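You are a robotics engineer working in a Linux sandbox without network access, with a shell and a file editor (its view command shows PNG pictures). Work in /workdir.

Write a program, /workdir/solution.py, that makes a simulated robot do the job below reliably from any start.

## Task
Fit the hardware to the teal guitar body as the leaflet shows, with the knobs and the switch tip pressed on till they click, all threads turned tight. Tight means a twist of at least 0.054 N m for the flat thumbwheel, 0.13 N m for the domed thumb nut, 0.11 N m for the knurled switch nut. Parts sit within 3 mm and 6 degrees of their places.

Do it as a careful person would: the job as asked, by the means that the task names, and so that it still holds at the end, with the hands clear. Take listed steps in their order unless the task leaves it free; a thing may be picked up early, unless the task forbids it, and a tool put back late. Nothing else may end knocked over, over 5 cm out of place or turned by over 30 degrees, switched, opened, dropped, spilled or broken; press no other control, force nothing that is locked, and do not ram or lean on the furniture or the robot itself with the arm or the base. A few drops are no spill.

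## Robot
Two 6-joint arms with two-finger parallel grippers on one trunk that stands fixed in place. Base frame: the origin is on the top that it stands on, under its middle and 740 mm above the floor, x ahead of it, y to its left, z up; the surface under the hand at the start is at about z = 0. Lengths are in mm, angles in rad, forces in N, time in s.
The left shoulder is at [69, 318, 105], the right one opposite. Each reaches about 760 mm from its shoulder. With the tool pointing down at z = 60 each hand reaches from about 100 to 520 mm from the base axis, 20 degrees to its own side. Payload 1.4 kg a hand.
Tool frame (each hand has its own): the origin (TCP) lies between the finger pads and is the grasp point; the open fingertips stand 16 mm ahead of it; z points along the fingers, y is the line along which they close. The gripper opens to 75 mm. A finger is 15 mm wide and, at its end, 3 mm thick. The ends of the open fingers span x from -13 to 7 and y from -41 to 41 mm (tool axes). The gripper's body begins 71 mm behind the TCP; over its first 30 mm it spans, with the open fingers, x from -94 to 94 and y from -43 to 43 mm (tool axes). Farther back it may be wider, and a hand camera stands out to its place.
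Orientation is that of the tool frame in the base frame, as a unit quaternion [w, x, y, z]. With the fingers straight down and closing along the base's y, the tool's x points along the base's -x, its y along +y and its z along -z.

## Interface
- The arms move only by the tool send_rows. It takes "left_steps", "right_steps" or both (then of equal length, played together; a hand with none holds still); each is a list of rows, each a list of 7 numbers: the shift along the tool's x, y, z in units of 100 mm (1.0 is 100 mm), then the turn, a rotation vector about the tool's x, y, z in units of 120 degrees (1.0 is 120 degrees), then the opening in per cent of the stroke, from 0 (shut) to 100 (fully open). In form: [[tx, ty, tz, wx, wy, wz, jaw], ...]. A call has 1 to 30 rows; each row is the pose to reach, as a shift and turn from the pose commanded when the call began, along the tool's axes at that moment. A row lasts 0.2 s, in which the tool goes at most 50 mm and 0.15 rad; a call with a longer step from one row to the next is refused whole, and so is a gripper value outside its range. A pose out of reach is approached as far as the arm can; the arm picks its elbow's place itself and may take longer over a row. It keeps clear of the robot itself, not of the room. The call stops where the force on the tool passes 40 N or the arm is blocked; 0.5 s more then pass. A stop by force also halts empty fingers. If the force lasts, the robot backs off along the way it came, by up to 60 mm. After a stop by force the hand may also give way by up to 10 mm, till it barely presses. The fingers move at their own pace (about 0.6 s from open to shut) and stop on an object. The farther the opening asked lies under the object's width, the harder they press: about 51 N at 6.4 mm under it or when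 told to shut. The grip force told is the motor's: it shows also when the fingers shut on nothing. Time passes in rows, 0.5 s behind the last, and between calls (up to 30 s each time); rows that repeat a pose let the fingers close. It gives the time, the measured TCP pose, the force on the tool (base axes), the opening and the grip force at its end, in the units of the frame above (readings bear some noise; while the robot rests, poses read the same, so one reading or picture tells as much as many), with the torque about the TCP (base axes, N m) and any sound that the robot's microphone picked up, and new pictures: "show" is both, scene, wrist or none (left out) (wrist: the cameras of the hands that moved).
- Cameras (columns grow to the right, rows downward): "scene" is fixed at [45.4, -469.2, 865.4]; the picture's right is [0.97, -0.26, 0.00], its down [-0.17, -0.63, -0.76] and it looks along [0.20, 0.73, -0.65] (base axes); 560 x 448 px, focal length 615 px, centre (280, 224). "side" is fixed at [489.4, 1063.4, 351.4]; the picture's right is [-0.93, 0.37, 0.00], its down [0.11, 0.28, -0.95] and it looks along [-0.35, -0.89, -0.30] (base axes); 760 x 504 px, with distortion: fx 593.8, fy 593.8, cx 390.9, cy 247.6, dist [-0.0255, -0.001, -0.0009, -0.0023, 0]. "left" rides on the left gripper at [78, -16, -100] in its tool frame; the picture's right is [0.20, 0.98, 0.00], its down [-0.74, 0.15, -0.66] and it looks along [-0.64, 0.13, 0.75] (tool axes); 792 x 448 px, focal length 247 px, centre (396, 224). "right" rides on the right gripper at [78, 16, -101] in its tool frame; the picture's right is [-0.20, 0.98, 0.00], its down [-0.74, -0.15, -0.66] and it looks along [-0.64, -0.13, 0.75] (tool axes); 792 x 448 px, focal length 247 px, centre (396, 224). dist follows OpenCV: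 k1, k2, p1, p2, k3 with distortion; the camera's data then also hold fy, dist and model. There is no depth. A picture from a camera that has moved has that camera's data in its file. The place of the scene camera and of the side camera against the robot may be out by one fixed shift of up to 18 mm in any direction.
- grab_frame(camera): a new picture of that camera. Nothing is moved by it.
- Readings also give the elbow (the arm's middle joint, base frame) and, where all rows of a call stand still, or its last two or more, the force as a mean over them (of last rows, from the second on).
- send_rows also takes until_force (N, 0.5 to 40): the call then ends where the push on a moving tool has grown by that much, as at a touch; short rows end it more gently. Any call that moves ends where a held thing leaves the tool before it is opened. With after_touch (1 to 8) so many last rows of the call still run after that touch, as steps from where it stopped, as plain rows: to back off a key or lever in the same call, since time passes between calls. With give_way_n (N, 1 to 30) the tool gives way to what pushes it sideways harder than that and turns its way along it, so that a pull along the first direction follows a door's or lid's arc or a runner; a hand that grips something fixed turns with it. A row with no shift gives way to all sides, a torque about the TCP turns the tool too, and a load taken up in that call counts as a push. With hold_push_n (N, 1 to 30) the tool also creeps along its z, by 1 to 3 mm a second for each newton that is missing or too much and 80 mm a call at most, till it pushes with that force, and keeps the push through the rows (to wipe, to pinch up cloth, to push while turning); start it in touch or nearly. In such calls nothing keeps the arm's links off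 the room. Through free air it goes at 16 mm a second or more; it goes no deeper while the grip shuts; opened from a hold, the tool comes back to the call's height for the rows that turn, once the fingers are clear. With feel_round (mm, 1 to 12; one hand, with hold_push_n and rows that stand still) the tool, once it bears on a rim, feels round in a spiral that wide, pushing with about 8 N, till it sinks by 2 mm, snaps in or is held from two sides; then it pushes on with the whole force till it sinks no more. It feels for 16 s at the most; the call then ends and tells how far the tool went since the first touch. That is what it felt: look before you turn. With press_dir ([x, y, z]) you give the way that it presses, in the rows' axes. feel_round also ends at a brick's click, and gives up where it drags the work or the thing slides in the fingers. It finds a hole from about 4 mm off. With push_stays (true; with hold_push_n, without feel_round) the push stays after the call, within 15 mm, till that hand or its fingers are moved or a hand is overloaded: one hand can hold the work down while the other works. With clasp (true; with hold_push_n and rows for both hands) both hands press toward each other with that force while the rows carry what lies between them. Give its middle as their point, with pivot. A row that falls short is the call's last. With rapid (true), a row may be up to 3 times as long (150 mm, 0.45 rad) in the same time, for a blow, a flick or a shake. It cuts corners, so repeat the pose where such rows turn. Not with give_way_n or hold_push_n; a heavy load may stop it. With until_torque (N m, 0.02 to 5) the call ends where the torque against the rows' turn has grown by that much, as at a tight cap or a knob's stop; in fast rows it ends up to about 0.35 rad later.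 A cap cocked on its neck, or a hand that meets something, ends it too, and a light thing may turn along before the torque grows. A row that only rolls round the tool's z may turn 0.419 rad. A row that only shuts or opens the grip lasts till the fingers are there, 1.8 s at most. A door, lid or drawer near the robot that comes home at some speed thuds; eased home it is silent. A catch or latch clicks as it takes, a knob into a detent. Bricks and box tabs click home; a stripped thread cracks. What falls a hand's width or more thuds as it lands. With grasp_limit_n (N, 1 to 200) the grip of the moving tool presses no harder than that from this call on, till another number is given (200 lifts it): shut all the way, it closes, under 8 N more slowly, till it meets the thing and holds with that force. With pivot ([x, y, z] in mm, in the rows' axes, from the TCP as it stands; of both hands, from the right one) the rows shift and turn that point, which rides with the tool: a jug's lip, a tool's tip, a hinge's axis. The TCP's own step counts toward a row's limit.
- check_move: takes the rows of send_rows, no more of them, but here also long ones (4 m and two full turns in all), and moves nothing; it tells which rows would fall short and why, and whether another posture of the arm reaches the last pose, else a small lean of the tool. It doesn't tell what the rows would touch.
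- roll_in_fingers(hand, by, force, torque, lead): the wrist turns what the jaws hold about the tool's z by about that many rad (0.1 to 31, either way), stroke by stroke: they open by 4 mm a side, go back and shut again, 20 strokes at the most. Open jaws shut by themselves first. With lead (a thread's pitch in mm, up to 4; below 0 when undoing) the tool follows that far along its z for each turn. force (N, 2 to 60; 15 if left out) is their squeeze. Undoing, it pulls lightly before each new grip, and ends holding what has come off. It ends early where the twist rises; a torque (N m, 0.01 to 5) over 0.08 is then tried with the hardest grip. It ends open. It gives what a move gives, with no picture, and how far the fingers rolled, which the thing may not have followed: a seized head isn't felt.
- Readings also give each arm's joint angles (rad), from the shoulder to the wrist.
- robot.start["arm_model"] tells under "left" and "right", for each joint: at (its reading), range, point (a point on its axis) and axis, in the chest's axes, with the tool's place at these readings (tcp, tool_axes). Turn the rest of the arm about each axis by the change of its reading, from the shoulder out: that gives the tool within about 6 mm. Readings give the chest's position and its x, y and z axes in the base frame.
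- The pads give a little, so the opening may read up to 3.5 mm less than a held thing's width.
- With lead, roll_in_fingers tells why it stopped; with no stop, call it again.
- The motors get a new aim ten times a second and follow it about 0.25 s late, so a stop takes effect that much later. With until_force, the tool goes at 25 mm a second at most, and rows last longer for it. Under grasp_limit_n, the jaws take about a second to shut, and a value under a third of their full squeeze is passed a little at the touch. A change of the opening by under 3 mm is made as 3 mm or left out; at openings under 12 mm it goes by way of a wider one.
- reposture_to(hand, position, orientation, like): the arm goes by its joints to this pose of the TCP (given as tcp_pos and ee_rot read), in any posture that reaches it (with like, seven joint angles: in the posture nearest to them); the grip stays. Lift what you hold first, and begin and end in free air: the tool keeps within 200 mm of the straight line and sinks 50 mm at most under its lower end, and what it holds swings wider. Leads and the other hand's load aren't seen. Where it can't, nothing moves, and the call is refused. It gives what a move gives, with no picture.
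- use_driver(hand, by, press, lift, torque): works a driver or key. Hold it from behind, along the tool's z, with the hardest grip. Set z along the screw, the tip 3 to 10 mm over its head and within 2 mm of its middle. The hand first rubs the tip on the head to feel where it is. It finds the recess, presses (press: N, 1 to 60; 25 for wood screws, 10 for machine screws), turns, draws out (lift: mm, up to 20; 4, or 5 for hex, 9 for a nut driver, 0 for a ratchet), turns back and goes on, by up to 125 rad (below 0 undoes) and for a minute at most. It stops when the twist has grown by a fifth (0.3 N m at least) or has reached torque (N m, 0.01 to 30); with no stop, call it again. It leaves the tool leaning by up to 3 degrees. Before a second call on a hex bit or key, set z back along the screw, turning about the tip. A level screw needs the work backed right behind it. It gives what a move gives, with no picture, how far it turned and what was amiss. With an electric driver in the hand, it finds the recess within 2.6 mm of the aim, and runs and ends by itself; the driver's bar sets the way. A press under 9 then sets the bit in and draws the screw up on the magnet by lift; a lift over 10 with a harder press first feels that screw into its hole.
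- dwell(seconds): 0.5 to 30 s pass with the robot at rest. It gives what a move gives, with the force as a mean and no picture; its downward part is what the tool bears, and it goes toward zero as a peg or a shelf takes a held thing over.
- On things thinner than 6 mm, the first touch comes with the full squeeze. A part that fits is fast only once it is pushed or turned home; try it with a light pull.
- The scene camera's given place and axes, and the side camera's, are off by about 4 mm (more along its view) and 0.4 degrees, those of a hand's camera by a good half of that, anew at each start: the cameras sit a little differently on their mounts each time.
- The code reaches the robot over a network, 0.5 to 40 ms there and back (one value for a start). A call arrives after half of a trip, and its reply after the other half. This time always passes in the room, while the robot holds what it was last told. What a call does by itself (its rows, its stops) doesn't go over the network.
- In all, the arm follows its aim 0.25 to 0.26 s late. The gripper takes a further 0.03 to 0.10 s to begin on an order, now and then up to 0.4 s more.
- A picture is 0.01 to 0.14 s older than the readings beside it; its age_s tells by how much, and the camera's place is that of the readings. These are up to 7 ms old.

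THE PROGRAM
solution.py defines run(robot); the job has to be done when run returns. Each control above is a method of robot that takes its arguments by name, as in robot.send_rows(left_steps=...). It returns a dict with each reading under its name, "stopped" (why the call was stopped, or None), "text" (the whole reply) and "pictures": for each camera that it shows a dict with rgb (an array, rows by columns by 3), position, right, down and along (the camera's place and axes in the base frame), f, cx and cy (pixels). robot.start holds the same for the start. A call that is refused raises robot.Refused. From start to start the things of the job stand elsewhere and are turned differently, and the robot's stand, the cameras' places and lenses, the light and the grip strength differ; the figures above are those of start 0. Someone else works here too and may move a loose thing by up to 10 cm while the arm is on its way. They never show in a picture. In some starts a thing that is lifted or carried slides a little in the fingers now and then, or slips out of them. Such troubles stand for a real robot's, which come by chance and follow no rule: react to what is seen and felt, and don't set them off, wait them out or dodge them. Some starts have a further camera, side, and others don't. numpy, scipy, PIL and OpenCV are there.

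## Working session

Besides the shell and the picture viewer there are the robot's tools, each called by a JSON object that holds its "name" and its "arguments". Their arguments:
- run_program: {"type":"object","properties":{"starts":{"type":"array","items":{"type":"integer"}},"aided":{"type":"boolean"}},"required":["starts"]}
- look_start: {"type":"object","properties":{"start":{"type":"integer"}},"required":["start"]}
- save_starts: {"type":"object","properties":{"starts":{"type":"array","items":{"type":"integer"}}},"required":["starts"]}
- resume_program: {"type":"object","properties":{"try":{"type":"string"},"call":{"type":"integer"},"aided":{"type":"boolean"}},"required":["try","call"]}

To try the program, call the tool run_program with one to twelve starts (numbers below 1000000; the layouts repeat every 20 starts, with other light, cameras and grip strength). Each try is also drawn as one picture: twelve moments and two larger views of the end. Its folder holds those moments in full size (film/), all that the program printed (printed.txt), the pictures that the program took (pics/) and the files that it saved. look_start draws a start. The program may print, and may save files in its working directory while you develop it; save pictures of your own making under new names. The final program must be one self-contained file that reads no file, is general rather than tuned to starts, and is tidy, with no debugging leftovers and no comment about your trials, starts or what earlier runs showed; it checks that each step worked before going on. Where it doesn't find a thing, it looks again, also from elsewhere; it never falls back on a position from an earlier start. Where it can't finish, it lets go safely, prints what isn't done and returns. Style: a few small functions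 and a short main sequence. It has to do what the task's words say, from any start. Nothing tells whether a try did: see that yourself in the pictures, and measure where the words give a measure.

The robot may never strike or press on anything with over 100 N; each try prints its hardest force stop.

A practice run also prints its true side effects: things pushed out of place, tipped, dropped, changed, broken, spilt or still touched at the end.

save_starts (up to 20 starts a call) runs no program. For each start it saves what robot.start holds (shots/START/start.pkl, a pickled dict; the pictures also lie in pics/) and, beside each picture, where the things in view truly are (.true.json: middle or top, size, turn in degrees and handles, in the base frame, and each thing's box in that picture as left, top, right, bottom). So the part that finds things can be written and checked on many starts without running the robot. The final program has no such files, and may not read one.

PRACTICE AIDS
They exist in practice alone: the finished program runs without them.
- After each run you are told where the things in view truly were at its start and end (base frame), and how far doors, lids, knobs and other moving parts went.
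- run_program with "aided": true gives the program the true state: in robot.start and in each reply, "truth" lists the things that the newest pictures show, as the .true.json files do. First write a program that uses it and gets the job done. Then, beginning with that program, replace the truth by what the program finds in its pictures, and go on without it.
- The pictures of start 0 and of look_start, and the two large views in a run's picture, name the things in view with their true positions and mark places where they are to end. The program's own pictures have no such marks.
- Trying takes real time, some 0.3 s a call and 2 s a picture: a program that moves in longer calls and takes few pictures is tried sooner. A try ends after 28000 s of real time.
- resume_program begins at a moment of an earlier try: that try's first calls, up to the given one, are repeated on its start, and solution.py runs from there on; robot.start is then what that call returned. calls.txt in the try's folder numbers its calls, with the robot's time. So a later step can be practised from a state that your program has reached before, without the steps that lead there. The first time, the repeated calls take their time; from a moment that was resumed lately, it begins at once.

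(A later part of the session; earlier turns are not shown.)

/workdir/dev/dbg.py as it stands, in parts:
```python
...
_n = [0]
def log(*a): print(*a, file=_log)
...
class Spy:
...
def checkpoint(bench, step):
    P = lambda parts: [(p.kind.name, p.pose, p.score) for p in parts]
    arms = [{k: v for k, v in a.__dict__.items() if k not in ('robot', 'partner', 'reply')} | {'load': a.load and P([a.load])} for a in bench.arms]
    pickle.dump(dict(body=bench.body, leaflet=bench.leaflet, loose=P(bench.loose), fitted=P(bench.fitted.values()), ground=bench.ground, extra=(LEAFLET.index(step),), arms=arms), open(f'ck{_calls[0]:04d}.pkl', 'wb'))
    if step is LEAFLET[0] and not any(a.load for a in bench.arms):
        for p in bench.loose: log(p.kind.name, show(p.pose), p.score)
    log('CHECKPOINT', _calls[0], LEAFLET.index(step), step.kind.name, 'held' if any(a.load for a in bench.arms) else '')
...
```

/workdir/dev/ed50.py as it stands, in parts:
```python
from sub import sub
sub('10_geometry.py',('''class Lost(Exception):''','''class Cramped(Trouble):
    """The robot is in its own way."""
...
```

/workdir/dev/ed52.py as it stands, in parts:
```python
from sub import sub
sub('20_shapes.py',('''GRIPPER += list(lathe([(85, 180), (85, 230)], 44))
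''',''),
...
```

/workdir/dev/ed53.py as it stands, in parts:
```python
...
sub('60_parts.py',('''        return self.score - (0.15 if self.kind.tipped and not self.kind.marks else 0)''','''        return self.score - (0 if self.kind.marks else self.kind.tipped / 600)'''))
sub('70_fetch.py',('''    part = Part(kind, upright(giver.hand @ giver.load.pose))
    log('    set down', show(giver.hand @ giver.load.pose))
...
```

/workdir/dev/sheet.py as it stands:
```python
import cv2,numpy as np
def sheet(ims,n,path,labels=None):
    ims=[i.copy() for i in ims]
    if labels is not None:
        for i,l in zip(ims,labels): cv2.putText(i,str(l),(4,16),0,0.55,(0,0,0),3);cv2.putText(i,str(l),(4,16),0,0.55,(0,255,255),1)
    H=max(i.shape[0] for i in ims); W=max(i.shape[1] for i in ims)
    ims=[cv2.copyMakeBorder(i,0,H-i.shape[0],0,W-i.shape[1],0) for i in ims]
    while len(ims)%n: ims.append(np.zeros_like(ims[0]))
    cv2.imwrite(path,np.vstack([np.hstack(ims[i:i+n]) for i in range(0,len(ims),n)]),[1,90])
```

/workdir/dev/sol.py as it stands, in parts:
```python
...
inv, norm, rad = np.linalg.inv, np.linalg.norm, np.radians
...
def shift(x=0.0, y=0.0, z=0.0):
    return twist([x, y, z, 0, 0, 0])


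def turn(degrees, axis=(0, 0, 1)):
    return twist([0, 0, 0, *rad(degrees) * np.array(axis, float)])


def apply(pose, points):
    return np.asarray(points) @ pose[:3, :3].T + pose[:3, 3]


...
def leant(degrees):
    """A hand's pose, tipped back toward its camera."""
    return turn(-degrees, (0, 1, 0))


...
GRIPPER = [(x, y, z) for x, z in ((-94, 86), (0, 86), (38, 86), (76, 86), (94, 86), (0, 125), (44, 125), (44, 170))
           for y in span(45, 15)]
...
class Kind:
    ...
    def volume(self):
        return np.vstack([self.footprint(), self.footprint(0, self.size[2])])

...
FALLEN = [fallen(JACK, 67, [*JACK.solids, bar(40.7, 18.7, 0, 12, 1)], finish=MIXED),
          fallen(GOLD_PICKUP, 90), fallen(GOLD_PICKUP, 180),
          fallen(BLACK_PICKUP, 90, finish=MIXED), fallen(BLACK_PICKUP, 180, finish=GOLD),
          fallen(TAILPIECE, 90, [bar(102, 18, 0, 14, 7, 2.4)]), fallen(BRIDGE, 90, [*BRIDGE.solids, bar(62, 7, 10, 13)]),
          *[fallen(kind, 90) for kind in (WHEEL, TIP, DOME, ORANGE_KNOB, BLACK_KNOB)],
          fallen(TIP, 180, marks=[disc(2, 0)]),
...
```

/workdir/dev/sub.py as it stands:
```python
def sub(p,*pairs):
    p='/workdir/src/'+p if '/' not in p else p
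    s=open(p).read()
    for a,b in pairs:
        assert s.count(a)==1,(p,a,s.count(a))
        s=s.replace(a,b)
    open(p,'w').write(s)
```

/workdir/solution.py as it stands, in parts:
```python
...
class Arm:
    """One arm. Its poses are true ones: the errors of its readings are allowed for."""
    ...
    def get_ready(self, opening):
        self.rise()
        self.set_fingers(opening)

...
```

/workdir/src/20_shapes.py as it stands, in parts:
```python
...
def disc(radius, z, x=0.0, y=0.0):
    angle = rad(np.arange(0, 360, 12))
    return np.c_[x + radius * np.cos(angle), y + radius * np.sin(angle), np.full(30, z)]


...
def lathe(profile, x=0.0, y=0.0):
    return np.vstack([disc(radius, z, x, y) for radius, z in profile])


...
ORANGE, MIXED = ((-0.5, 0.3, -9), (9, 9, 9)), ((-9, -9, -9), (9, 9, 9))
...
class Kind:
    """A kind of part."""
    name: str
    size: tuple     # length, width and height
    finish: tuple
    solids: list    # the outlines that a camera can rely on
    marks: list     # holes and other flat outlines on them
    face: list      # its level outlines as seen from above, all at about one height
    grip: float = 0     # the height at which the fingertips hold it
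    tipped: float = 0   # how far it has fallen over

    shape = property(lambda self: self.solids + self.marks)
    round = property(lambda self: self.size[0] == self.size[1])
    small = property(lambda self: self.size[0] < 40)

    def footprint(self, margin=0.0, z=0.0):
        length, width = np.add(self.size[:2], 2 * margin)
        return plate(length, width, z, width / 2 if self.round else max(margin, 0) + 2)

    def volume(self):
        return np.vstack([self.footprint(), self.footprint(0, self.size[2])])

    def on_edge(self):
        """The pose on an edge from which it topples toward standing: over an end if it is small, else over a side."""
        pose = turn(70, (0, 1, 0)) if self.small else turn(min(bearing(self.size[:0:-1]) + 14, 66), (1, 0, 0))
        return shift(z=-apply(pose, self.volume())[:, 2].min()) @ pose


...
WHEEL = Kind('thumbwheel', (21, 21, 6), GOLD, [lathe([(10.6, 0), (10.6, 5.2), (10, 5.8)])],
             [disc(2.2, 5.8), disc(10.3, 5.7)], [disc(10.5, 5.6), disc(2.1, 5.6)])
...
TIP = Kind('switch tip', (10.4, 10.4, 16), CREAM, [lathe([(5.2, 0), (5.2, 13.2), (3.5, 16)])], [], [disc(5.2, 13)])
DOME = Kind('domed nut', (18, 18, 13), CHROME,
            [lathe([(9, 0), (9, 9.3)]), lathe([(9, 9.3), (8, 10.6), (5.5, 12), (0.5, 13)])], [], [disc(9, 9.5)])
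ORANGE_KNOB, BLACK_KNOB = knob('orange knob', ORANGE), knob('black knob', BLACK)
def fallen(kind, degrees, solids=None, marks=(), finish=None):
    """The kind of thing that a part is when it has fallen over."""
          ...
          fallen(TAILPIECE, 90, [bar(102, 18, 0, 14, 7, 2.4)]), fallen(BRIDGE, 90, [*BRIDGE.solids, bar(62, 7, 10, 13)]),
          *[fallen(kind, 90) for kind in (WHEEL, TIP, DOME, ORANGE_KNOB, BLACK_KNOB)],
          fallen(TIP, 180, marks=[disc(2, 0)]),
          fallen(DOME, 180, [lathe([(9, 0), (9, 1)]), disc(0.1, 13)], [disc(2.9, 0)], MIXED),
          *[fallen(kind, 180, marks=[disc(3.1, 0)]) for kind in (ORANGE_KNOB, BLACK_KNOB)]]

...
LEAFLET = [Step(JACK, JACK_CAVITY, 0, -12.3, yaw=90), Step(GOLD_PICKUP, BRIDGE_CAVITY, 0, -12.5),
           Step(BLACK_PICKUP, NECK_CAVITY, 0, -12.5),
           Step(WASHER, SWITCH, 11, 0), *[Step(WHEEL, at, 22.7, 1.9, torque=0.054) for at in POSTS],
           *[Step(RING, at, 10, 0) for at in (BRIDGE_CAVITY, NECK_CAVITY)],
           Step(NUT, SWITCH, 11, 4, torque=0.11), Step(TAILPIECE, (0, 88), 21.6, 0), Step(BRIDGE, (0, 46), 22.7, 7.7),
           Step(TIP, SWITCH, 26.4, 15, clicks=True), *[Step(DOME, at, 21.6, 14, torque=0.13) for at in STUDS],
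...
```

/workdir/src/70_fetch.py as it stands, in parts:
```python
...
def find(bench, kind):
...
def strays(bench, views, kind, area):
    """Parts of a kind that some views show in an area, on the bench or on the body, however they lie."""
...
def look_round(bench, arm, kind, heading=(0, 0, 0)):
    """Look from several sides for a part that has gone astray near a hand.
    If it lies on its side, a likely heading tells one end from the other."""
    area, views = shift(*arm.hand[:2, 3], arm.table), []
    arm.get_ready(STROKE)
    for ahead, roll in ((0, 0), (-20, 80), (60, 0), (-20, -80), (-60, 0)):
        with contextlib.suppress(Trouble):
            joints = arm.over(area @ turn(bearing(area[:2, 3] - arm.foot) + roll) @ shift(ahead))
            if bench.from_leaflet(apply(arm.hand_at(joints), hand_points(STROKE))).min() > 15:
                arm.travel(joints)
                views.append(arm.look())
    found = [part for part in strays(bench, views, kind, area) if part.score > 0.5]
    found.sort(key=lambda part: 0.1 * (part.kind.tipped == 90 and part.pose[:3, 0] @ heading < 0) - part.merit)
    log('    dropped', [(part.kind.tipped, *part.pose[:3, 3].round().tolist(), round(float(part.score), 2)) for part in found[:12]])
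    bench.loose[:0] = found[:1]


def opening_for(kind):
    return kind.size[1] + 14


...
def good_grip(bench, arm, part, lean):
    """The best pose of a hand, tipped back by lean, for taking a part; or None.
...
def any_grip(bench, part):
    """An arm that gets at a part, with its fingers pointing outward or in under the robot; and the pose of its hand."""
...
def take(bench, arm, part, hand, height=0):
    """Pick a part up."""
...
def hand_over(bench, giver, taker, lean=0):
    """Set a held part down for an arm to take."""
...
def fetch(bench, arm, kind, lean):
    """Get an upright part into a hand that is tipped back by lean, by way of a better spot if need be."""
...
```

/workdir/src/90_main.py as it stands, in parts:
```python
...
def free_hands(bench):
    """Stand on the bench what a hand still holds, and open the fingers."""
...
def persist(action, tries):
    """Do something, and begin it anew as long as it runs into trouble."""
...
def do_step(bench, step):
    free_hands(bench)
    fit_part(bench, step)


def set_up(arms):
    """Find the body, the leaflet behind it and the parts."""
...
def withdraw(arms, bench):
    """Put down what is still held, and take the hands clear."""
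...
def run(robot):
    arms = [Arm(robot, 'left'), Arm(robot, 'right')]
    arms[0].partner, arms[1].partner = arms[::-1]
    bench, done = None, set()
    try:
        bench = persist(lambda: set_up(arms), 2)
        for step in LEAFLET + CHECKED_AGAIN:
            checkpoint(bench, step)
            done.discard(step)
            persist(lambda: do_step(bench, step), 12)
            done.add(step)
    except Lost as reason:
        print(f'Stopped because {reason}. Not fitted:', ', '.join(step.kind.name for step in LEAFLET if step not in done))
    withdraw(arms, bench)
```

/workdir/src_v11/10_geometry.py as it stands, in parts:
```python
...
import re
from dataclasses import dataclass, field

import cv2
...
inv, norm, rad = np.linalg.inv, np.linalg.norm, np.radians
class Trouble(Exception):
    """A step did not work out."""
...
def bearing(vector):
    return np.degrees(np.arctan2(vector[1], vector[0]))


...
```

```bash
cd /workdir/dev; cat > /tmp/t.py <<'E'
import glob,re
src=''.join(open(f).read() for f in sorted(glob.glob('/workdir/src/[0-9]*.py')))
exec(src)
for kind in FALLEN:
    if not kind.small: continue
    out=[]
    for ang in (70,76,80,84,88):
        pose=turn(ang,(0,1,0)); pose=shift(z=-apply(pose,kind.volume())[:,2].min())@pose
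        best=[]
        for back in (36,-36):
          for roll in (0,180):
            hand=turn(roll)@leant(back)
            held=inv(hand)
            best.append(round(apply(pose@inv(held),GRIPPER)[:,2].min(),1))
        out.append((ang,sorted(best)[-2:]))
    print(kind.name,kind.tipped,kind.size,out)
E
python3 /tmp/t.py
```

```text
thumbwheel 90 (np.float64(6.0), np.float64(21.0), np.float64(22.0)) [(70, [np.float64(21.6), np.float64(21.6)]), (76, [np.float64(8.4), np.float64(8.4)]), (80, [np.float64(-0.5), np.float64(-0.5)]), (84, [np.float64(-9.3), np.float64(-9.3)]), (88, [np.float64(-18.1), np.float64(-18.1)])]
switch tip 90 (np.float64(16.0), np.float64(11.0), np.float64(11.0)) [(70, [np.float64(26.3), np.float64(26.3)]), (76, [np.float64(13.2), np.float64(13.2)]), (80, [np.float64(4.4), np.float64(4.4)]), (84, [np.float64(-4.4), np.float64(-4.4)]), (88, [np.float64(-13.1), np.float64(-13.1)])]
domed nut 90 (np.float64(13.0), np.float64(18.0), np.float64(18.0)) [(70, [np.float64(24.8), np.float64(24.8)]), (76, [np.float64(11.8), np.float64(11.8)]), (80, [np.float64(3.0), np.float64(3.0)]), (84, [np.float64(-5.8), np.float64(-5.8)]), (88, [np.float64(-14.6), np.float64(-14.6)])]
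orange knob 90 (np.float64(15.0), np.float64(24.0), np.float64(24.0)) [(70, [np.float64(25.8), np.float64(25.8)]), (76, [np.float64(12.7), np.float64(12.7)]), (80, [np.float64(4.0), np.float64(4.0)]), (84, [np.float64(-4.9), np.float64(-4.9)]), (88, [np.float64(-13.6), np.float64(-13.6)])]
black knob 90 (np.float64(15.0), np.float64(24.0), np.float64(24.0)) [(70, [np.float64(25.8), np.float64(25.8)]), (76, [np.float64(12.7), np.float64(12.7)]), (80, [np.float64(4.0), np.float64(4.0)]), (84, [np.float64(-4.9), np.float64(-4.9)]), (88, [np.float64(-13.6), np.float64(-13.6)])]
switch tip 180 (np.float64(11.0), np.float64(11.0), np.float64(16.0)) [(70, [np.float64(23.9), np.float64(23.9)]), (76, [np.float64(10.8), np.float64(10.8)]), (80, [np.float64(2.0), np.float64(2.0)]), (84, [np.float64(-6.8), np.float64(-6.8)]), (88, [np.float64(-15.6), np.float64(-15.6)])]
domed nut 180 (np.float64(18.0), np.float64(18.0), np.float64(13.0)) [(70, [np.float64(27.2), np.float64(27.2)]), (76, [np.float64(14.2), np.float64(14.2)]), (80, [np.float64(5.4), np.float64(5.4)]), (84, [np.float64(-3.4), np.float64(-3.4)]), (88, [np.float64(-12.1), np.float64(-12.1)])]
orange knob 180 (np.float64(24.0), np.float64(24.0), np.float64(15.0)) [(70, [np.float64(30.0), np.float64(30.0)]), (76, [np.float64(17.1), np.float64(17.1)]), (80, [np.float64(8.4), np.float64(8.4)]), (84, [np.float64(-0.4), np.float64(-0.4)]), (88, [np.float64(-9.1), np.float64(-9.1)])]
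black knob 180 (np.float64(24.0), np.float64(24.0), np.float64(15.0)) [(70, [np.float64(30.0), np.float64(30.0)]), (76, [np.float64(17.1), np.float64(17.1)]), (80, [np.float64(8.4), np.float64(8.4)]), (84, [np.float64(-0.4), np.float64(-0.4)]), (88, [np.float64(-9.1), np.float64(-9.1)])]
```

```bash
cd /workdir/dev; cat e_right.py; echo ------; cat e_topple.py; cat sub.py; cat build.py; cat /tmp/par.py
```

```text
# experiment: topple parts on purpose and right them, without fitting
import dataclasses
_look_round = look_round
def look_round(bench, arm, kind, *heading):
    spot, first = arm.hand[:2, 3], _n[0] + 1
    known = [(p.kind.name, p.pose) for p in bench.loose]
    _look_round(bench, arm, kind, *heading)
    got = bench.loose[0] if len(bench.loose) > len(known) else None
    truth = [t for t in _truth[0] or [] if norm(np.array(t['centre'][:2]) - spot) < 60 and kind.name.split()[-1][:4] in t['name']]
    pickle.dump(dict(spot=spot, views=(first, _n[0]), kind=kind.name, known=known, truth=truth, table=arm.table, body=bench.body), open(f'lr{first:03d}.pkl', 'wb'))
    log('ROUND', kind.name, 't', arm.reply['time_s'], 'views', first, 'seen', got and (got.kind.tipped, got.pose[:2, 3], round(bearing(got.pose[:3, 0])), round(float(got.score), 2)), 'truth', [(t['centre'], t['tilt']) for t in truth])
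def run(robot):
    robot = Spy(robot)
    arms = [Arm(robot, 'left'), Arm(robot, 'right')]
    arms[0].partner, arms[1].partner = arms[::-1]
    try:
        bench = persist(lambda: set_up(arms), 2)
        checkpoint(bench, LEAFLET[0])
        which = int(sum(robot.start['left_tcp_pos'])) % len(TOPPLE); arm = arms[0]
        for roll, lean, aside in ESCAPES[which]:
            at = lambda r: shift(*arm.foot, 42) @ turn(10) @ shift(r) @ turn(roll) @ turn(aside, (1, 0, 0)) @ leant(lean)
            try:
                arm.get_ready(30); arm.go_over(at(280)); arm.move(at(280)); arm.move(at(150), step=10)
            except Trouble as t: log('ESCAPE from', show(arm.hand), t)
            try: arm.rise(); log('ESCAPE ok', show(arm.hand))
            except Trouble as t: log('ESCAPE FAILED', t)
        for k in TOPPLE[which]:
            step = LEAFLET[k]; kind = step.kind
            checkpoint(bench, step)
            def knock():
                free_hands(bench)
                part = find(bench, kind)
                if not part.kind.tipped:
                    part.kind = dataclasses.replace(kind, grip=0 if kind.small else kind.size[2] / 2 - 1, tipped=180 if k in LONGWAY else 0.001)
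                    try:
                        arms[0].get_ready(opening_for(kind))
                        giver, hand = arms[0], good_grip(bench, arms[0], part, 0)
                        if hand is None: giver, hand = any_grip(bench, part)
                        take(bench, giver, part, hand, part.kind.grip)
                    finally:
                        part.kind = kind
                    hand_over(bench, giver, arms[0])
                    if not find(bench, kind).kind.tipped: raise Trouble('still upright')
            def right():
                free_hands(bench)
                fetch(bench, arms[0], kind, 0)
            log('KNOCK', kind.name)
            with contextlib.suppress(Lost): persist(knock, 3)
            try:
                persist(right, 2)
                log('RESULT', kind.name, 'ok')
            except Lost as reason:
                log('RESULT', kind.name, 'LOST', reason)
            with contextlib.suppress(Lost): persist(lambda: free_hands(bench), 3)
        withdraw(arms, bench)
    except Exception: log(traceback.format_exc()); print('CRASH')
------
# experiment: topple parts on purpose, and see whether they are recognised and righted
import dataclasses
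_look_round = look_round
def look_round(bench, arm, kind):
    spot, first = arm.hand[:2, 3], _n[0] + 1
    known = [(p.kind.name, p.pose) for p in bench.loose]
    _look_round(bench, arm, kind)
    got = bench.loose[0] if len(bench.loose) > len(known) else None
    truth = [t for t in _truth[0] or [] if norm(np.array(t['centre'][:2]) - spot) < 130 and kind.name.split()[-1][:4] in t['name']]
    pickle.dump(dict(spot=spot, views=(first, _n[0]), kind=kind.name, known=known, truth=truth, table=arm.table, body=bench.body), open(f'lr{first:03d}.pkl', 'wb'))
    log('ROUND', kind.name, 'views', first, _n[0], 'seen', got and (got.kind.tipped, got.pose[:2, 3], round(float(got.score), 2)), 'truth', [(t['name'], t['centre'], t['tilt']) for t in truth])
def run(robot):
    robot = Spy(robot)
    arms = [Arm(robot, 'left'), Arm(robot, 'right')]
    arms[0].partner, arms[1].partner = arms[::-1]
    try:
        bench = persist(lambda: set_up(arms), 2)
        checkpoint(bench, LEAFLET[0])
        for k, step in enumerate(LEAFLET):
            kind = step.kind
            checkpoint(bench, step)
            def knock():
                free_hands(bench)
                part = find(bench, kind)
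                if not part.kind.tipped:
                    part.kind = dataclasses.replace(kind, grip=0 if kind.small else kind.size[2] / 2 - 1, tipped=0.001)
                    try:
                        arms[0].get_ready(opening_for(kind))
                        giver, hand = arms[0], good_grip(bench, arms[0], part, 0)
                        if hand is None: giver, hand = any_grip(bench, part)
                        take(bench, giver, part, hand, part.kind.grip)
                    finally:
                        part.kind = kind
                    hand_over(bench, giver, arms[0])
                    if not find(bench, kind).kind.tipped: raise Trouble('still upright')
            if k in TOPPLE[int(sum(robot.start['left_tcp_pos'])) % len(TOPPLE)]:
                log('KNOCK', kind.name)
                with contextlib.suppress(Lost): persist(knock, 2)
            try:
                persist(lambda: do_step(bench, step), 4)
                log('RESULT', kind.name, 'ok')
            except Lost as reason:
                log('RESULT', kind.name, 'LOST', reason)
                if not is_on(bench, step): bench.fitted.append(Part(step.kind, step.pose(step.seat)))
        withdraw(arms, bench)
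    except Exception: log(traceback.format_exc()); print('CRASH')
def sub(p,*pairs):
    p='/workdir/src/'+p if '/' not in p else p
    s=open(p).read()
    for a,b in pairs:
        assert s.count(a)==1,(p,a,s.count(a))
        s=s.replace(a,b)
    open(p,'w').write(s)
import glob,sys,os
root=os.path.dirname(os.path.dirname(os.path.abspath(__file__)))
src=''.join(open(f).read() for f in sorted(glob.glob(root+'/src/[0-9]*.py')))
open(root+'/dev/sol.py','w').write(src)
extra=''.join('\n\n'+open(f).read() for f in sys.argv[1:])
open(root+'/solution.py','w').write(src+extra)
K=3
```

```bash
cd /workdir/dev; rm -rf ../src_v12; cp -r ../src ../src_v12; cat > /tmp/ed.py <<'E'
from sub import sub
sub('10_geometry.py',("from dataclasses import dataclass, field\n","from dataclasses import dataclass, field, replace\n"))
sub('20_shapes.py',
("""    tipped: float = 0   # how far it has fallen over
""","""    tipped: float = 0   # how far it has fallen over
    topple: float = 70  # how far it is tilted to topple it, if it is small
"""),
("""        pose = turn(70, (0, 1, 0)) if self.small else""","""        pose = turn(self.topple, (0, 1, 0)) if self.small else"""),
("""          *[fallen(kind, 90) for kind in (WHEEL, TIP, DOME, ORANGE_KNOB, BLACK_KNOB)],
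          fallen(TIP, 180, marks=[disc(2, 0)]),
          fallen(DOME, 180, [lathe([(9, 0), (9, 1)]), disc(0.1, 13)], [disc(2.9, 0)], MIXED),
""","""          *[fallen(kind, 90) for kind in (WHEEL, TIP, ORANGE_KNOB, BLACK_KNOB)],
          fallen(TIP, 180, marks=[disc(2, 0)]), fallen(DOME, 90, finish=MIXED),
          replace(fallen(DOME, 180, [lathe([(9, 0), (9, 1)]), disc(0.1, 13)], [disc(2.9, 0)], MIXED), topple=77),
"""))
sub('70_fetch.py',
("""    If it lies on its side, a likely heading tells one end from the other.\"\"\"
""","""    If it was toppled on purpose, a likely heading tells one end from the other, and it may have come to rest askew.\"\"\"
"""),
("""    found = [part for part in strays(bench, views, kind, area) if part.score > 0.5]
""","""    least_upright, least_fallen = (0.6, 0.42) if any(heading) else (0.5, 0.5)
    found = [part for part in strays(bench, views, kind, area)
             if part.score > (least_fallen if part.kind.tipped else least_upright)]
"""))
sub('90_main.py',("do_step(bench, step), 12)","do_step(bench, step), 16)"))
E
PYTHONPATH=. python3 /tmp/ed.py
cat > e_dome.py <<'E'
# experiment: turn a dome upside down on purpose, and right it
import dataclasses
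_look_round = look_round
def look_round(bench, arm, kind, *heading):
    spot, first = arm.hand[:2, 3], _n[0] + 1
    known = len(bench.loose)
    _look_round(bench, arm, kind, *heading)
    got = bench.loose[0] if len(bench.loose) > known else None
    truth = [t for t in _truth[0] or [] if norm(np.array(t['centre'][:2]) - spot) < 60 and kind.name.split()[-1][:3] in t['name']]
    log('ROUND', kind.name, 't', arm.reply['time_s'], 'views', first, 'seen', got and (got.kind.tipped, got.pose[:2, 3], round(bearing(got.pose[:3, 0])), round(float(got.score), 2)), 'truth', [(t['name'], t['centre'], t['tilt']) for t in truth])
def run(robot):
    robot = Spy(robot)
    arms = [Arm(robot, 'left'), Arm(robot, 'right')]
    arms[0].partner, arms[1].partner = arms[::-1]
    try:
        bench = persist(lambda: set_up(arms), 2)
        checkpoint(bench, LEAFLET[0]); kind = DOME
        for again in range(2):
            def knock():
                free_hands(bench)
                for _ in range(4):
                    part = find(bench, kind); was = part.kind
                    if was.tipped == 180: return
                    if was.tipped: part.pose = part.pose @ turn(180); part.kind = dataclasses.replace(was, topple=77)
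                    else: part.kind = dataclasses.replace(kind, grip=0, tipped=180)
                    try:
                        arms[0].get_ready(opening_for(kind))
                        giver, hand = arms[0], good_grip(bench, arms[0], part, 0)
                        if hand is None: giver, hand = any_grip(bench, part)
                        take(bench, giver, part, hand, 0)
                    finally:
                        part.kind = was
                    hand_over(bench, giver, arms[0])
                raise Trouble('not upside down')
            def right():
                free_hands(bench)
                fetch(bench, arms[0], kind, 0)
            log('KNOCK', kind.name)
            with contextlib.suppress(Lost): persist(knock, 2)
            log('RIGHT')
            try:
                persist(right, 3)
                log('RESULT', kind.name, 'ok')
            except Lost as reason:
                log('RESULT', kind.name, 'LOST', reason)
            with contextlib.suppress(Lost): persist(lambda: free_hands(bench), 3)
        withdraw(arms, bench)
    except Exception: log(traceback.format_exc()); print('CRASH')
E
python3 build.py dbg.py e_dome.py; python3 -c "import ast;ast.parse(open('/workdir/solution.py').read())"
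```

```text
(no output)
```

{"name": "run_program", "arguments": {"starts": [426,433,413], "aided": true}}

```text
start 426: the program ran to its end; ended at 979 s after 861 calls; force stops 0; side effects: none; picture: runs/056_start426/film.png
truly, at the start (base frame, mm): open black pickup middle [134.0, 38.0, 13.0], turned 11.0 degrees; cream pickup ring middle [382.0, 134.0, 4.0], turned -2.0 degrees; covered gold pickup middle [283.0, 89.0, 13.0], turned 14.0 degrees; cream pickup ring middle [456.0, 107.0, 4.0], turned 6.0 degrees; saddle bridge middle [423.0, 253.0, 7.0], turned 2.0 degrees; tailpiece middle [479.0, 303.0, 7.0], turned -15.0 degrees; jack plate middle [374.0, 326.0, 9.0], turned -106.0 degrees; cream switch washer middle [320.0, 164.0, 2.0], turned -96.0 degrees; flat thumbwheel middle [267.0, 346.0, 3.0], turned -105.0 degrees; domed thumb nut middle [385.0, 261.0, 7.0], turned -90.0 degrees; flat thumbwheel middle [270.0, 180.0, 3.0], turned -92.0 degrees; domed thumb nut middle [147.0, 215.0, 7.0], turned -120.0 degrees; black knob middle [245.0, 266.0, 8.0], turned -122.0 degrees; black knob middle [297.0, 296.0, 8.0], turned -70.0 degrees; orange knob middle [102.0, 135.0, 8.0], turned -68.0 degrees; orange knob middle [201.0, 192.0, 8.0], turned -74.0 degrees
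truly, at the end (base frame, mm): open black pickup middle [134.0, 38.0, 13.0], turned 11.0 degrees; cream pickup ring middle [382.0, 134.0, 4.0], turned -2.0 degrees; covered gold pickup middle [283.0, 89.0, 13.0], turned 14.0 degrees; cream pickup ring middle [456.0, 107.0, 4.0], turned 6.0 degrees; saddle bridge middle [423.0, 253.0, 7.0], turned 2.0 degrees; tailpiece middle [479.0, 303.0, 7.0], turned -15.0 degrees; jack plate middle [374.0, 326.0, 9.0], turned -106.0 degrees; cream switch washer middle [320.0, 164.0, 2.0], turned -96.0 degrees; flat thumbwheel middle [267.0, 346.0, 3.0], turned -105.0 degrees; domed thumb nut middle [385.0, 261.0, 7.0], turned -90.0 degrees; flat thumbwheel middle [270.0, 180.0, 3.0], turned -92.0 degrees; domed thumb nut middle [317.0, 229.0, 7.0], turned -16.0 degrees; black knob middle [245.0, 266.0, 8.0], turned -122.0 degrees; black knob middle [297.0, 296.0, 8.0], turned -70.0 degrees; orange knob middle [102.0, 136.0, 8.0], turned -68.0 degrees; orange knob middle [201.0, 192.0, 8.0], turned -74.0 degrees

start 433: the program ran to its end; ended at 513 s after 407 calls; force stops 0; side effects: none; picture: runs/056_start433/film.png
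truly, at the start (base frame, mm): open black pickup middle [148.0, 227.0, 13.0], turned 12.0 degrees; cream pickup ring middle [377.0, 322.0, 4.0], turned -11.0 degrees; covered gold pickup middle [261.0, 321.0, 13.0], turned 0.0 degrees; cream pickup ring middle [474.0, 318.0, 4.0], turned -1.0 degrees; saddle bridge middle [476.0, 449.0, 7.0], turned -19.0 degrees; tailpiece middle [591.0, 473.0, 7.0], turned 10.0 degrees; jack plate middle [369.0, 520.0, 9.0], turned -85.0 degrees; cream switch washer middle [301.0, 425.0, 2.0], turned -92.0 degrees; flat thumbwheel middle [147.0, 397.0, 3.0], turned -101.0 degrees; domed thumb nut middle [261.0, 511.0, 7.0], turned -60.0 degrees; flat thumbwheel middle [178.0, 471.0, 3.0], turned -75.0 degrees; domed thumb nut middle [313.0, 367.0, 7.0], turned -75.0 degrees; black knob middle [423.0, 522.0, 8.0], turned -119.0 degrees; black knob middle [310.0, 503.0, 8.0], turned -104.0 degrees; orange knob middle [171.0, 319.0, 8.0], turned -87.0 degrees; orange knob middle [240.0, 419.0, 8.0], turned -100.0 degrees
truly, at the end (base frame, mm): open black pickup middle [148.0, 227.0, 13.0], turned 12.0 degrees; cream pickup ring middle [377.0, 322.0, 4.0], turned -11.0 degrees; covered gold pickup middle [261.0, 321.0, 13.0], turned 0.0 degrees; cream pickup ring middle [474.0, 318.0, 4.0], turned -1.0 degrees; saddle bridge middle [476.0, 449.0, 7.0], turned -19.0 degrees; tailpiece middle [591.0, 473.0, 7.0], turned 10.0 degrees; jack plate middle [369.0, 520.0, 9.0], turned -85.0 degrees; cream switch washer middle [301.0, 425.0, 2.0], turned -92.0 degrees; flat thumbwheel middle [147.0, 397.0, 3.0], turned -101.0 degrees; domed thumb nut middle [239.0, 463.0, 9.0], turned 147.0 degrees; flat thumbwheel middle [178.0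, 471.0, 3.0], turned -75.0 degrees; domed thumb nut middle [312.0, 477.0, 9.0], turned 91.0 degrees; black knob middle [423.0, 522.0, 8.0], turned -119.0 degrees; black knob middle [310.0, 504.0, 8.0], turned -104.0 degrees; orange knob middle [171.0, 319.0, 8.0], turned -87.0 degrees; orange knob middle [240.0, 419.0, 8.0], turned -100.0 degrees

start 413: the program ran to its end; ended at 663 s after 522 calls; force stops 0; side effects: none; picture: runs/056_start413/film.png
truly, at the start (base frame, mm): open black pickup middle [148.0, 227.0, 13.0], turned 12.0 degrees; cream pickup ring middle [377.0, 322.0, 4.0], turned -11.0 degrees; covered gold pickup middle [261.0, 321.0, 13.0], turned 0.0 degrees; cream pickup ring middle [474.0, 318.0, 4.0], turned -1.0 degrees; saddle bridge middle [476.0, 449.0, 7.0], turned -19.0 degrees; tailpiece middle [591.0, 473.0, 7.0], turned 10.0 degrees; jack plate middle [369.0, 520.0, 9.0], turned -85.0 degrees; cream switch washer middle [301.0, 425.0, 2.0], turned -92.0 degrees; flat thumbwheel middle [147.0, 397.0, 3.0], turned -101.0 degrees; domed thumb nut middle [261.0, 511.0, 7.0], turned -60.0 degrees; flat thumbwheel middle [178.0, 471.0, 3.0], turned -75.0 degrees; domed thumb nut middle [313.0, 367.0, 7.0], turned -75.0 degrees; black knob middle [423.0, 522.0, 8.0], turned -119.0 degrees; black knob middle [310.0, 503.0, 8.0], turned -104.0 degrees; orange knob middle [171.0, 319.0, 8.0], turned -87.0 degrees; orange knob middle [240.0, 419.0, 8.0], turned -100.0 degrees
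truly, at the end (base frame, mm): open black pickup middle [148.0, 227.0, 13.0], turned 12.0 degrees; cream pickup ring middle [377.0, 322.0, 4.0], turned -11.0 degrees; covered gold pickup middle [261.0, 321.0, 13.0], turned 0.0 degrees; cream pickup ring middle [474.0, 318.0, 4.0], turned -1.0 degrees; saddle bridge middle [476.0, 449.0, 7.0], turned -19.0 degrees; tailpiece middle [591.0, 473.0, 7.0], turned 10.0 degrees; jack plate middle [369.0, 520.0, 9.0], turned -85.0 degrees; cream switch washer middle [301.0, 425.0, 2.0], turned -92.0 degrees; flat thumbwheel middle [147.0, 397.0, 3.0], turned -101.0 degrees; domed thumb nut middle [293.0, 574.0, 9.0], turned 48.0 degrees; flat thumbwheel middle [124.0, 81.0, 3.0], turned -75.0 degrees; domed thumb nut middle [259.0, 498.0, 9.0], turned -147.0 degrees; black knob middle [423.0, 522.0, 8.0], turned -119.0 degrees; black knob middle [310.0, 503.0, 8.0], turned -104.0 degrees; orange knob middle [171.0, 319.0, 8.0], turned -87.0 degrees; orange knob middle [240.0, 419.0, 8.0], turned -100.0 degrees
```

```bash
cd /workdir/runs; for s in 426 433 413; do echo == $s; grep -n "ROUND\|KNOCK\|RIGHT\|RESULT\|TROUBLE\|set down\|Error\|leant" 056_start$s/log.txt | cut -c1-250; done
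```

```text
== 426
115:KNOCK domed nut
136:    set down [333.73 222.21  11.47 -54.38  54.01  77.1 ]
152:ROUND domed nut t 176.8 views 36 seen (180, array([333.64, 242.25]), 0, 0.7) truth [('domed thumb nut', [385.0, 261.0, 7.0], 0), ('domed thumb nut', [317.0, 252.0, 7.0], 180)]
153:RIGHT
186:    set down [340.64 218.67   4.3    0.26  -2.23 -30.32]
213:    set down [333.59 219.05   4.1   -0.11  -1.03 -29.99]
256:    set down [336.75 219.49   4.28  -0.09  -1.92 -30.33]
283:    set down [334.03 217.62   4.17  -0.26  -0.76 -30.34]
286:TROUBLE the domed nut is not ready to be taken
311:    set down [332.13 220.32   4.52  -0.13  -1.15 -29.83]
337:    set down [339.06 217.75   4.15   0.03  -1.94 -30.02]
371:    set down [335.7  219.27   4.35  -0.2   -1.39  -0.07]
406:    set down [338.13 218.9    4.47   0.06  -1.52 -30.23]
409:TROUBLE the domed nut is not ready to be taken
442:    set down [334.6  218.17   4.18  -0.13  -1.28 -30.36]
470:    set down [337.64 216.99   4.21  -0.47  -1.36   0.17]
505:    set down [339.21 219.18   4.33   0.1   -1.91 -30.38]
541:    set down [334.95 220.11   4.01  -0.2   -1.28 -30.2 ]
544:TROUBLE the domed nut is not ready to be taken
545:RESULT domed nut LOST the domed nut is not ready to be taken
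546:KNOCK domed nut
547:RIGHT
582:    set down [338.99 217.     4.31  -0.1   -1.67 -30.08]
610:    set down [335.06 219.38   4.31  -0.08  -1.58 -29.91]
637:    set down [335.53 219.5    3.94   0.14  -1.2  -30.51]
662:    set down [336.17 217.93   4.55  -0.03  -1.64 -29.96]
665:TROUBLE the domed nut is not ready to be taken
697:    set down [337.42 216.89   4.45  -0.16  -1.35 -30.22]
731:    set down [336.67 217.86   4.42  -0.23  -1.46 -30.13]
765:    set down [334.56 217.62   4.28   0.06  -1.35 -30.44]
791:    set down [336.54 218.53   4.21  -0.    -1.3  -30.36]
794:TROUBLE the domed nut is not ready to be taken
826:    set down [338.68 219.23   4.64   0.06  -1.76 -30.19]
860:    set down [336.62 218.81   4.12  -0.03  -1.4  -30.02]
894:    set down [334.95 217.63   3.71  -0.35  -1.27 -30.3 ]
929:    set down [335.66 219.67   4.39  -0.34  -1.61   0.53]
932:TROUBLE the domed nut is not ready to be taken
933:RESULT domed nut LOST the domed nut is not ready to be taken
== 433
109:KNOCK domed nut
139:    set down [290.31 478.97   9.61 -72.04  41.41 102.41]
155:ROUND domed nut t 178.5 views 36 seen (180, array([279.95, 498.6 ]), 0, 0.9) truth [('domed thumb nut', [248.0, 506.0, 7.0], 180)]
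156:RIGHT
186:    set down [291.11 478.05  13.92 -96.62  25.42 121.38]
202:ROUND domed nut t 232.7 views 44 seen (180, array([392.75, 417.72]), 0, 0.58) truth [('domed thumb nut', [253.0, 489.0, 9.0], 90)]
233:ROUND domed nut t 268.6 views 51 seen None truth []
234:TROUBLE the domed nut is no longer where it was
252:RESULT domed nut ok
258:    set down [ 170.61   38.8     4.53    0.11   -1.13 -150.08]
261:KNOCK domed nut
285:    set down [297.38 471.11  16.34 -77.52  42.67 100.97]
302:ROUND domed nut t 347.5 views 61 seen (180, array([393.32, 418.63]), 0, 0.66) truth [('domed thumb nut', [243.0, 475.0, 9.0], 127), ('domed thumb nut', [312.0, 477.0, 9.0], 127)]
303:RIGHT
326:    set down [169.55  41.29   4.27   0.    -0.33 -90.16]
375:ROUND domed nut t 418.3 views 72 seen (90, array([169.55,  36.9 ]), 108, 0.7) truth []
376:TROUBLE the fingers missed the domed nut
398:    set down [291.25 479.64   3.84  -0.29  -0.62 120.27]
431:ROUND domed nut t 482.6 views 81 seen (0, array([292.52, 482.42]), 0, 0.92) truth [('domed thumb nut', [312.0, 477.0, 9.0], 127)]
432:TROUBLE the fingers missed the domed nut
450:RESULT domed nut ok
456:    set down [ 170.48   40.13    4.3     0.28    0.01 -149.97]
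== 413
111:KNOCK domed nut
142:    set down [289.35 477.26  10.13 -71.89  41.21 102.52]
158:ROUND domed nut t 176.7 views 36 seen (180, array([277.13, 497.16]), 0, 0.81) truth [('domed thumb nut', [248.0, 504.0, 7.0], 180)]
159:RIGHT
186:    set down [289.02 481.66  14.65 -96.37  25.44 121.52]
203:ROUND domed nut t 230.9 views 43 seen (180, array([392.19, 418.52]), 0, 0.65) truth [('domed thumb nut', [253.0, 496.0, 9.0], 90)]
226:    set down [168.79  41.34   3.85  -0.07  -0.38 -59.66]
275:ROUND domed nut t 302.9 views 54 seen (90, array([173.38,  35.84]), 68, 0.72) truth []
276:TROUBLE the fingers missed the domed nut
299:    set down [269.89 478.13   2.22   0.23  -0.16 -60.04]
323:    set down [268.81 479.3   14.11 -89.04  22.88 125.32]
340:ROUND domed nut t 377.2 views 63 seen (0, array([275.06, 474.13]), 0, 0.84) truth [('domed thumb nut', [263.0, 508.0, 9.0], 90)]
358:RESULT domed nut ok
364:    set down [169.74  39.81   3.64  -0.37  -0.05 179.79]
367:KNOCK domed nut
392:    set down [169.49  39.88   3.77  -0.4   -0.21  29.87]
424:    set down [285.7  470.76   9.54 -72.89  43.95 102.18]
440:ROUND domed nut t 488.7 views 76 seen (180, array([276.8 , 489.54]), 0, 0.92) truth [('domed thumb nut', [247.0, 498.0, 7.0], 180)]
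441:RIGHT
463:    set down [291.   481.56  15.01 -79.04  44.36  99.17]
479:ROUND domed nut t 534.5 views 83 seen (180, array([326.14, 551.7 ]), 0, 0.49) truth [('domed thumb nut', [259.0, 498.0, 9.0], 90)]
507:ROUND domed nut t 565.9 views 90 seen (0, array([326.71, 556.16]), 0, 0.54) truth [('domed thumb nut', [297.0, 564.0, 9.0], 90)]
508:TROUBLE the domed nut is no longer where it was
538:ROUND domed nut t 595.3 views 97 seen (180, array([212.82, 464.53]), 0, 0.57) truth [('domed thumb nut', [293.0, 574.0, 9.0], 90)]
539:TROUBLE the fingers missed the domed nut
562:    set down [128.9   79.14   3.12  -0.01  -0.05 -30.04]
602:ROUND domed nut t 662.6 views 107 seen (180, array([134.58,  82.23]), 0, 0.73) truth []
603:TROUBLE the fingers missed the domed nut
604:RESULT domed nut LOST the fingers missed the domed nut
```

```bash
cd /workdir/dev; cat rep.py; cat evlr.py; sed -n 85,112p ../runs/056_start433/log.txt | cut -c1-200; grep -n "dropped" ../runs/056_start4{33,13}/log.txt | cut -c1-330
```

```text
from sol import *
from sheet import sheet
import pickle,glob,time,sys,re
np.set_printoptions(precision=2,suppress=True,linewidth=200)
def show(T): return untwist(T)*[1,1,1,57.296,57.296,57.296]
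class Rob: pass
class Run:
    def __init__(s,name):
        s.dir=glob.glob(f'../runs/{name}*')[0];r=Rob();r.start=pickle.load(open(s.dir+'/start.pkl','rb'));s.arms={h:Arm(r,h) for h in('left','right')}
        try:
            s.body,cal,s.ncal=pickle.load(open(s.dir+'/cal.pkl','rb'))
            for a,(e,m) in zip(s.arms.values(),cal):a.errors,a.mount=e,m
        except FileNotFoundError: pass
        s.n=len(glob.glob(s.dir+'/v*.png'))
    def view(s,k,asrun=False):
        d=pickle.load(open(f'{s.dir}/v{k:03d}.pkl','rb'));a=s.arms[d['side']];j=np.zeros(7);j[JOINTS]=d['joints']
        a.reply={a.side+'_joint angles':j,a.side+'_finger_gap':d['gap']}
        rgb=cv2.imread(f'{s.dir}/v{k:03d}.png')[:,:,::-1];v=View(dict(rgb=rgb,f=247.4,cx=396,cy=224),a);v.rgb=rgb;v.arm=a;v.d=d;return v
def canvas(v,s=1,gamma=1):return cv2.resize(np.ascontiguousarray((255*(v.rgb[:,:,::-1]/255.)**gamma).astype(np.uint8)),None,fx=s,fy=s,interpolation=cv2.INTER_CUBIC)
def dots(im,v,shape,T,s=1,col=(0,0,255),screens=(),body=False):
    P,n=v.outline(shape,T,screens,body)
    for u in (v.project(T,P)+.5)*s-.5: cv2.circle(im,tuple(np.round(u*16).astype(int)),8 if s<3 else 14,col,-1,cv2.LINE_AA,4)
import json
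NAMES={'open black pickup':'black pickup','cream pickup ring':'ring','covered gold pickup':'gold pickup','saddle bridge':'bridge','tailpiece':'tailpiece','jack plate':'jack plate','cream switch washer':'washer','flat thumbwheel':'thumbwheel','domed thumb nut':'domed nut','black knob':'black knob','orange knob':'orange knob'}
def truth(start):
    out={}
    for f in glob.glob(f'../shots/{start%20}/pics/*.true.json'):
        for t in json.load(open(f))['things']:
            if t['name'] in NAMES: out[(t['name'],*t['centre'])]=(NAMES[t['name']],shift(*t['centre'][:2])@turn(t['yaw']+(90 if t['size'][1]>t['size'][0]+5 else 0)),t['size'][2])
    return list(out.values())
SURV=[f'012_start{s}' for s in(21,22,24,25,27,28,29,30)]+['011_start3','011_start6']
def startof(R):return int(R.dir.split('start')[-1])
# replay the saved look_round sets: best score of each rest, against the true tilt
from rep import *
KN={k.name:k for k in KINDS}
for d in sorted(x for r in sys.argv[1].split() for x in glob.glob('../runs/'+r+'_*')):
    R=Run(d.split('/')[-1]);last=None
    for f in sorted(glob.glob(d+'/lr*.pkl')):
        s=pickle.load(open(f,'rb'));kind=KN[s['kind']]
        if sys.argv[2:] and not any(a in kind.name for a in sys.argv[2:]): continue
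        b=Bench(list(R.arms.values()),s['body'],s['body']@LEAFLET_FOOT,[Part(KN[n],p) for n,p in s['known']])
        views=[R.view(k) for k in range(s['views'][0],s['views'][1]+1)]
        found=list(strays(b,views,kind,shift(*s['spot'],s['table'])));best=max(found,key=lambda p:p.merit,default=None)
        tr=min(s['truth'],key=lambda t:norm(t['centre'][:2]-(best.place if best else s['spot'])),default=None)
        print(d[8:],s['views'][0],kind.name,'true',tr and tr['tilt'],'->',best and best.kind.tipped,{r.tipped:round(float(max([p.score for p in found if p.kind is r],default=0)),2) for r in rests_of(kind)},flush=True)
  #65 t=124.2 rows l n=6  z=134.5 Fz=1.6 gap=75.1 
  [view 31]
  cpu 2.6
  #67 t=128.7 rows l n=7  z=120.7 Fz=-1.6 gap=75.1 
  [view 32]
orange knob [192.6  315.89  -0.27   0.     0.    11.89] 0.9730402018323803
orange knob [269.05 416.66   0.09   0.     0.   -36.4 ] 0.9756285414249134
thumbwheel [170.54 397.26  -0.12   0.     0.    40.79] 0.971851021965844
gold pickup [282.08 312.15  -1.11   0.     0.    86.4 ] 0.9536344784846607
ring [398.52 307.55  -0.63   0.     0.    76.41] 0.9735480572815164
switch nut [404.63 420.37  -0.02   0.     0.    61.74] 0.9740787838341385
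thumbwheel [205.96 471.73  -0.01   0.     0.    40.71] 0.9477007652204928
black knob [341.01 497.36  -0.02   0.     0.    61.75] 0.9377358629039758
washer [327.95 414.72   0.51   0.     0.    83.13] 0.9746923930792112
ring [494.15 301.47  -0.4    0.     0.    85.94] 0.9150140452290552
black knob [456.9  506.55  -0.06   0.     0.    25.14] 0.940464623646069
tailpiece [619.   447.23  -0.28   0.     0.    95.13] 0.9490756971892036
black pickup [166.26 224.02   1.21   0.     0.    99.82] 0.8672886952164156
domed nut [290.92 506.02   0.14   0.     0.   151.13] 0.8516685658196166
bridge [506.12 428.68   0.04   0.     0.    67.94] 0.9481435478817534
jack plate [399.98 509.94   0.44   0.     0.    87.25] 0.8682434769596105
switch tip [107.21 194.24  -0.05   0.     0.   -36.31] 0.893546124711512
domed nut [339.82 358.1    0.16   0.     0.   -33.24] 0.8294441686650154
CHECKPOINT 68 0 jack plate 
KNOCK domed nut
  cpu 2.9
  #69 t=132.6 rows l n=1  z=119.8 Fz=-0.1 gap=32.1 
  #71 t=134.9 rows l n=8  z=112.9 Fz=1.8 gap=32.1 
../runs/056_start433/log.txt:154:    dropped [(180, 280.0, 499.0, 2.0, 0.9), (180, 279.0, 499.0, 2.0, 0.9), (180, 280.0, 498.0, 2.0, 0.9), (180, 278.0, 499.0, 2.0, 0.89), (0, 280.0, 500.0, 2.0, 0.81), (180, 278.0, 500.0, 2.0, 0.77), (0, 279.0, 501.0, 2.0, 0.77), (0, 280.0, 498.0, 2.0, 0.76), (180, 395.0, 419.0, 2.0, 0.69), (0, 2
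../runs/056_start433/log.txt:201:    dropped [(180, 393.0, 418.0, 3.0, 0.58), (90, 394.0, 417.0, 3.0, 0.73), (180, 390.0, 417.0, 3.0, 0.45), (90, 284.0, 481.0, 3.0, 0.54), (90, 393.0, 417.0, 3.0, 0.48), (90, 393.0, 424.0, 3.0, 0.46), (90, 278.0, 482.0, 3.0, 0.42)]
../runs/056_start433/log.txt:232:    dropped []
../runs/056_start433/log.txt:301:    dropped [(180, 393.0, 419.0, 3.0, 0.66), (180, 267.0, 465.0, 3.0, 0.57), (180, 267.0, 466.0, 3.0, 0.56), (180, 391.0, 417.0, 3.0, 0.54), (180, 392.0, 423.0, 3.0, 0.47), (90, 273.0, 464.0, 3.0, 0.49), (90, 267.0, 468.0, 3.0, 0.44)]
../runs/056_start433/log.txt:374:    dropped [(90, 170.0, 37.0, 3.0, 0.7), (180, 168.0, 41.0, 3.0, 0.54), (90, 169.0, 38.0, 3.0, 0.67), (90, 172.0, 39.0, 3.0, 0.62), (90, 169.0, 39.0, 3.0, 0.57)]
../runs/056_start433/log.txt:430:    dropped [(0, 293.0, 482.0, 3.0, 0.92), (0, 340.0, 465.0, 3.0, 0.57), (0, 341.0, 465.0, 3.0, 0.56), (180, 290.0, 480.0, 3.0, 0.55), (0, 267.0, 453.0, 3.0, 0.53), (90, 293.0, 483.0, 3.0, 0.61), (90, 268.0, 457.0, 3.0, 0.56)]
../runs/056_start413/log.txt:157:    dropped [(180, 277.0, 497.0, 2.0, 0.81), (180, 277.0, 497.0, 1.0, 0.81), (180, 277.0, 496.0, 1.0, 0.79), (180, 279.0, 498.0, 2.0, 0.78), (0, 278.0, 498.0, 2.0, 0.75), (0, 280.0, 495.0, 1.0, 0.65), (0, 279.0, 495.0, 2.0, 0.63), (0, 276.0, 498.0, 2.0, 0.62), (0, 280.0, 498.0, 2.0, 0.61), (180, 
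../runs/056_start413/log.txt:202:    dropped [(180, 392.0, 419.0, 2.0, 0.65), (180, 390.0, 419.0, 2.0, 0.49), (90, 393.0, 419.0, 2.0, 0.73), (90, 393.0, 418.0, 2.0, 0.63), (90, 283.0, 486.0, 2.0, 0.55), (90, 283.0, 488.0, 2.0, 0.54), (90, 392.0, 424.0, 2.0, 0.53)]
../runs/056_start413/log.txt:274:    dropped [(90, 173.0, 36.0, 2.0, 0.72), (180, 172.0, 40.0, 2.0, 0.55), (90, 171.0, 36.0, 2.0, 0.58), (90, 175.0, 41.0, 2.0, 0.56), (90, 174.0, 37.0, 2.0, 0.51)]
../runs/056_start413/log.txt:339:    dropped [(0, 275.0, 474.0, 4.0, 0.84), (180, 271.0, 473.0, 3.0, 0.54), (90, 290.0, 503.0, 3.0, 0.56), (90, 276.0, 476.0, 3.0, 0.51), (90, 276.0, 474.0, 3.0, 0.48), (90, 291.0, 499.0, 3.0, 0.53), (90, 276.0, 475.0, 3.0, 0.53), (90, 290.0, 500.0, 3.0, 0.46)]
../runs/056_start413/log.txt:439:    dropped [(180, 277.0, 490.0, 2.0, 0.92), (180, 275.0, 490.0, 2.0, 0.92), (180, 275.0, 491.0, 2.0, 0.92), (180, 276.0, 491.0, 2.0, 0.92), (0, 275.0, 492.0, 2.0, 0.82), (0, 277.0, 490.0, 2.0, 0.81), (0, 276.0, 492.0, 2.0, 0.81), (0, 277.0, 489.0, 2.0, 0.75), (0, 278.0, 488.0, 2.0, 0.66), (180, 
../runs/056_start413/log.txt:478:    dropped [(180, 326.0, 552.0, 2.0, 0.49), (90, 331.0, 554.0, 2.0, 0.55), (90, 286.0, 493.0, 2.0, 0.47)]
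../runs/056_start413/log.txt:506:    dropped [(0, 327.0, 556.0, 2.0, 0.54), (180, 213.0, 464.0, 2.0, 0.53), (0, 325.0, 555.0, 2.0, 0.51), (90, 288.0, 492.0, 2.0, 0.57), (90, 332.0, 554.0, 2.0, 0.56), (90, 331.0, 552.0, 2.0, 0.53), (90, 214.0, 464.0, 2.0, 0.52)]
../runs/056_start413/log.txt:537:    dropped [(180, 213.0, 465.0, 2.0, 0.57), (0, 289.0, 491.0, 2.0, 0.54), (0, 288.0, 492.0, 2.0, 0.5), (90, 288.0, 492.0, 2.0, 0.58)]
../runs/056_start413/log.txt:601:    dropped [(180, 135.0, 82.0, 3.0, 0.73), (180, 132.0, 81.0, 3.0, 0.71), (180, 132.0, 79.0, 3.0, 0.69), (180, 133.0, 83.0, 3.0, 0.64), (180, 137.0, 81.0, 3.0, 0.62), (90, 134.0, 82.0, 3.0, 0.66), (90, 131.0, 79.0, 3.0, 0.64), (90, 139.0, 79.0, 3.0, 0.58)]
```

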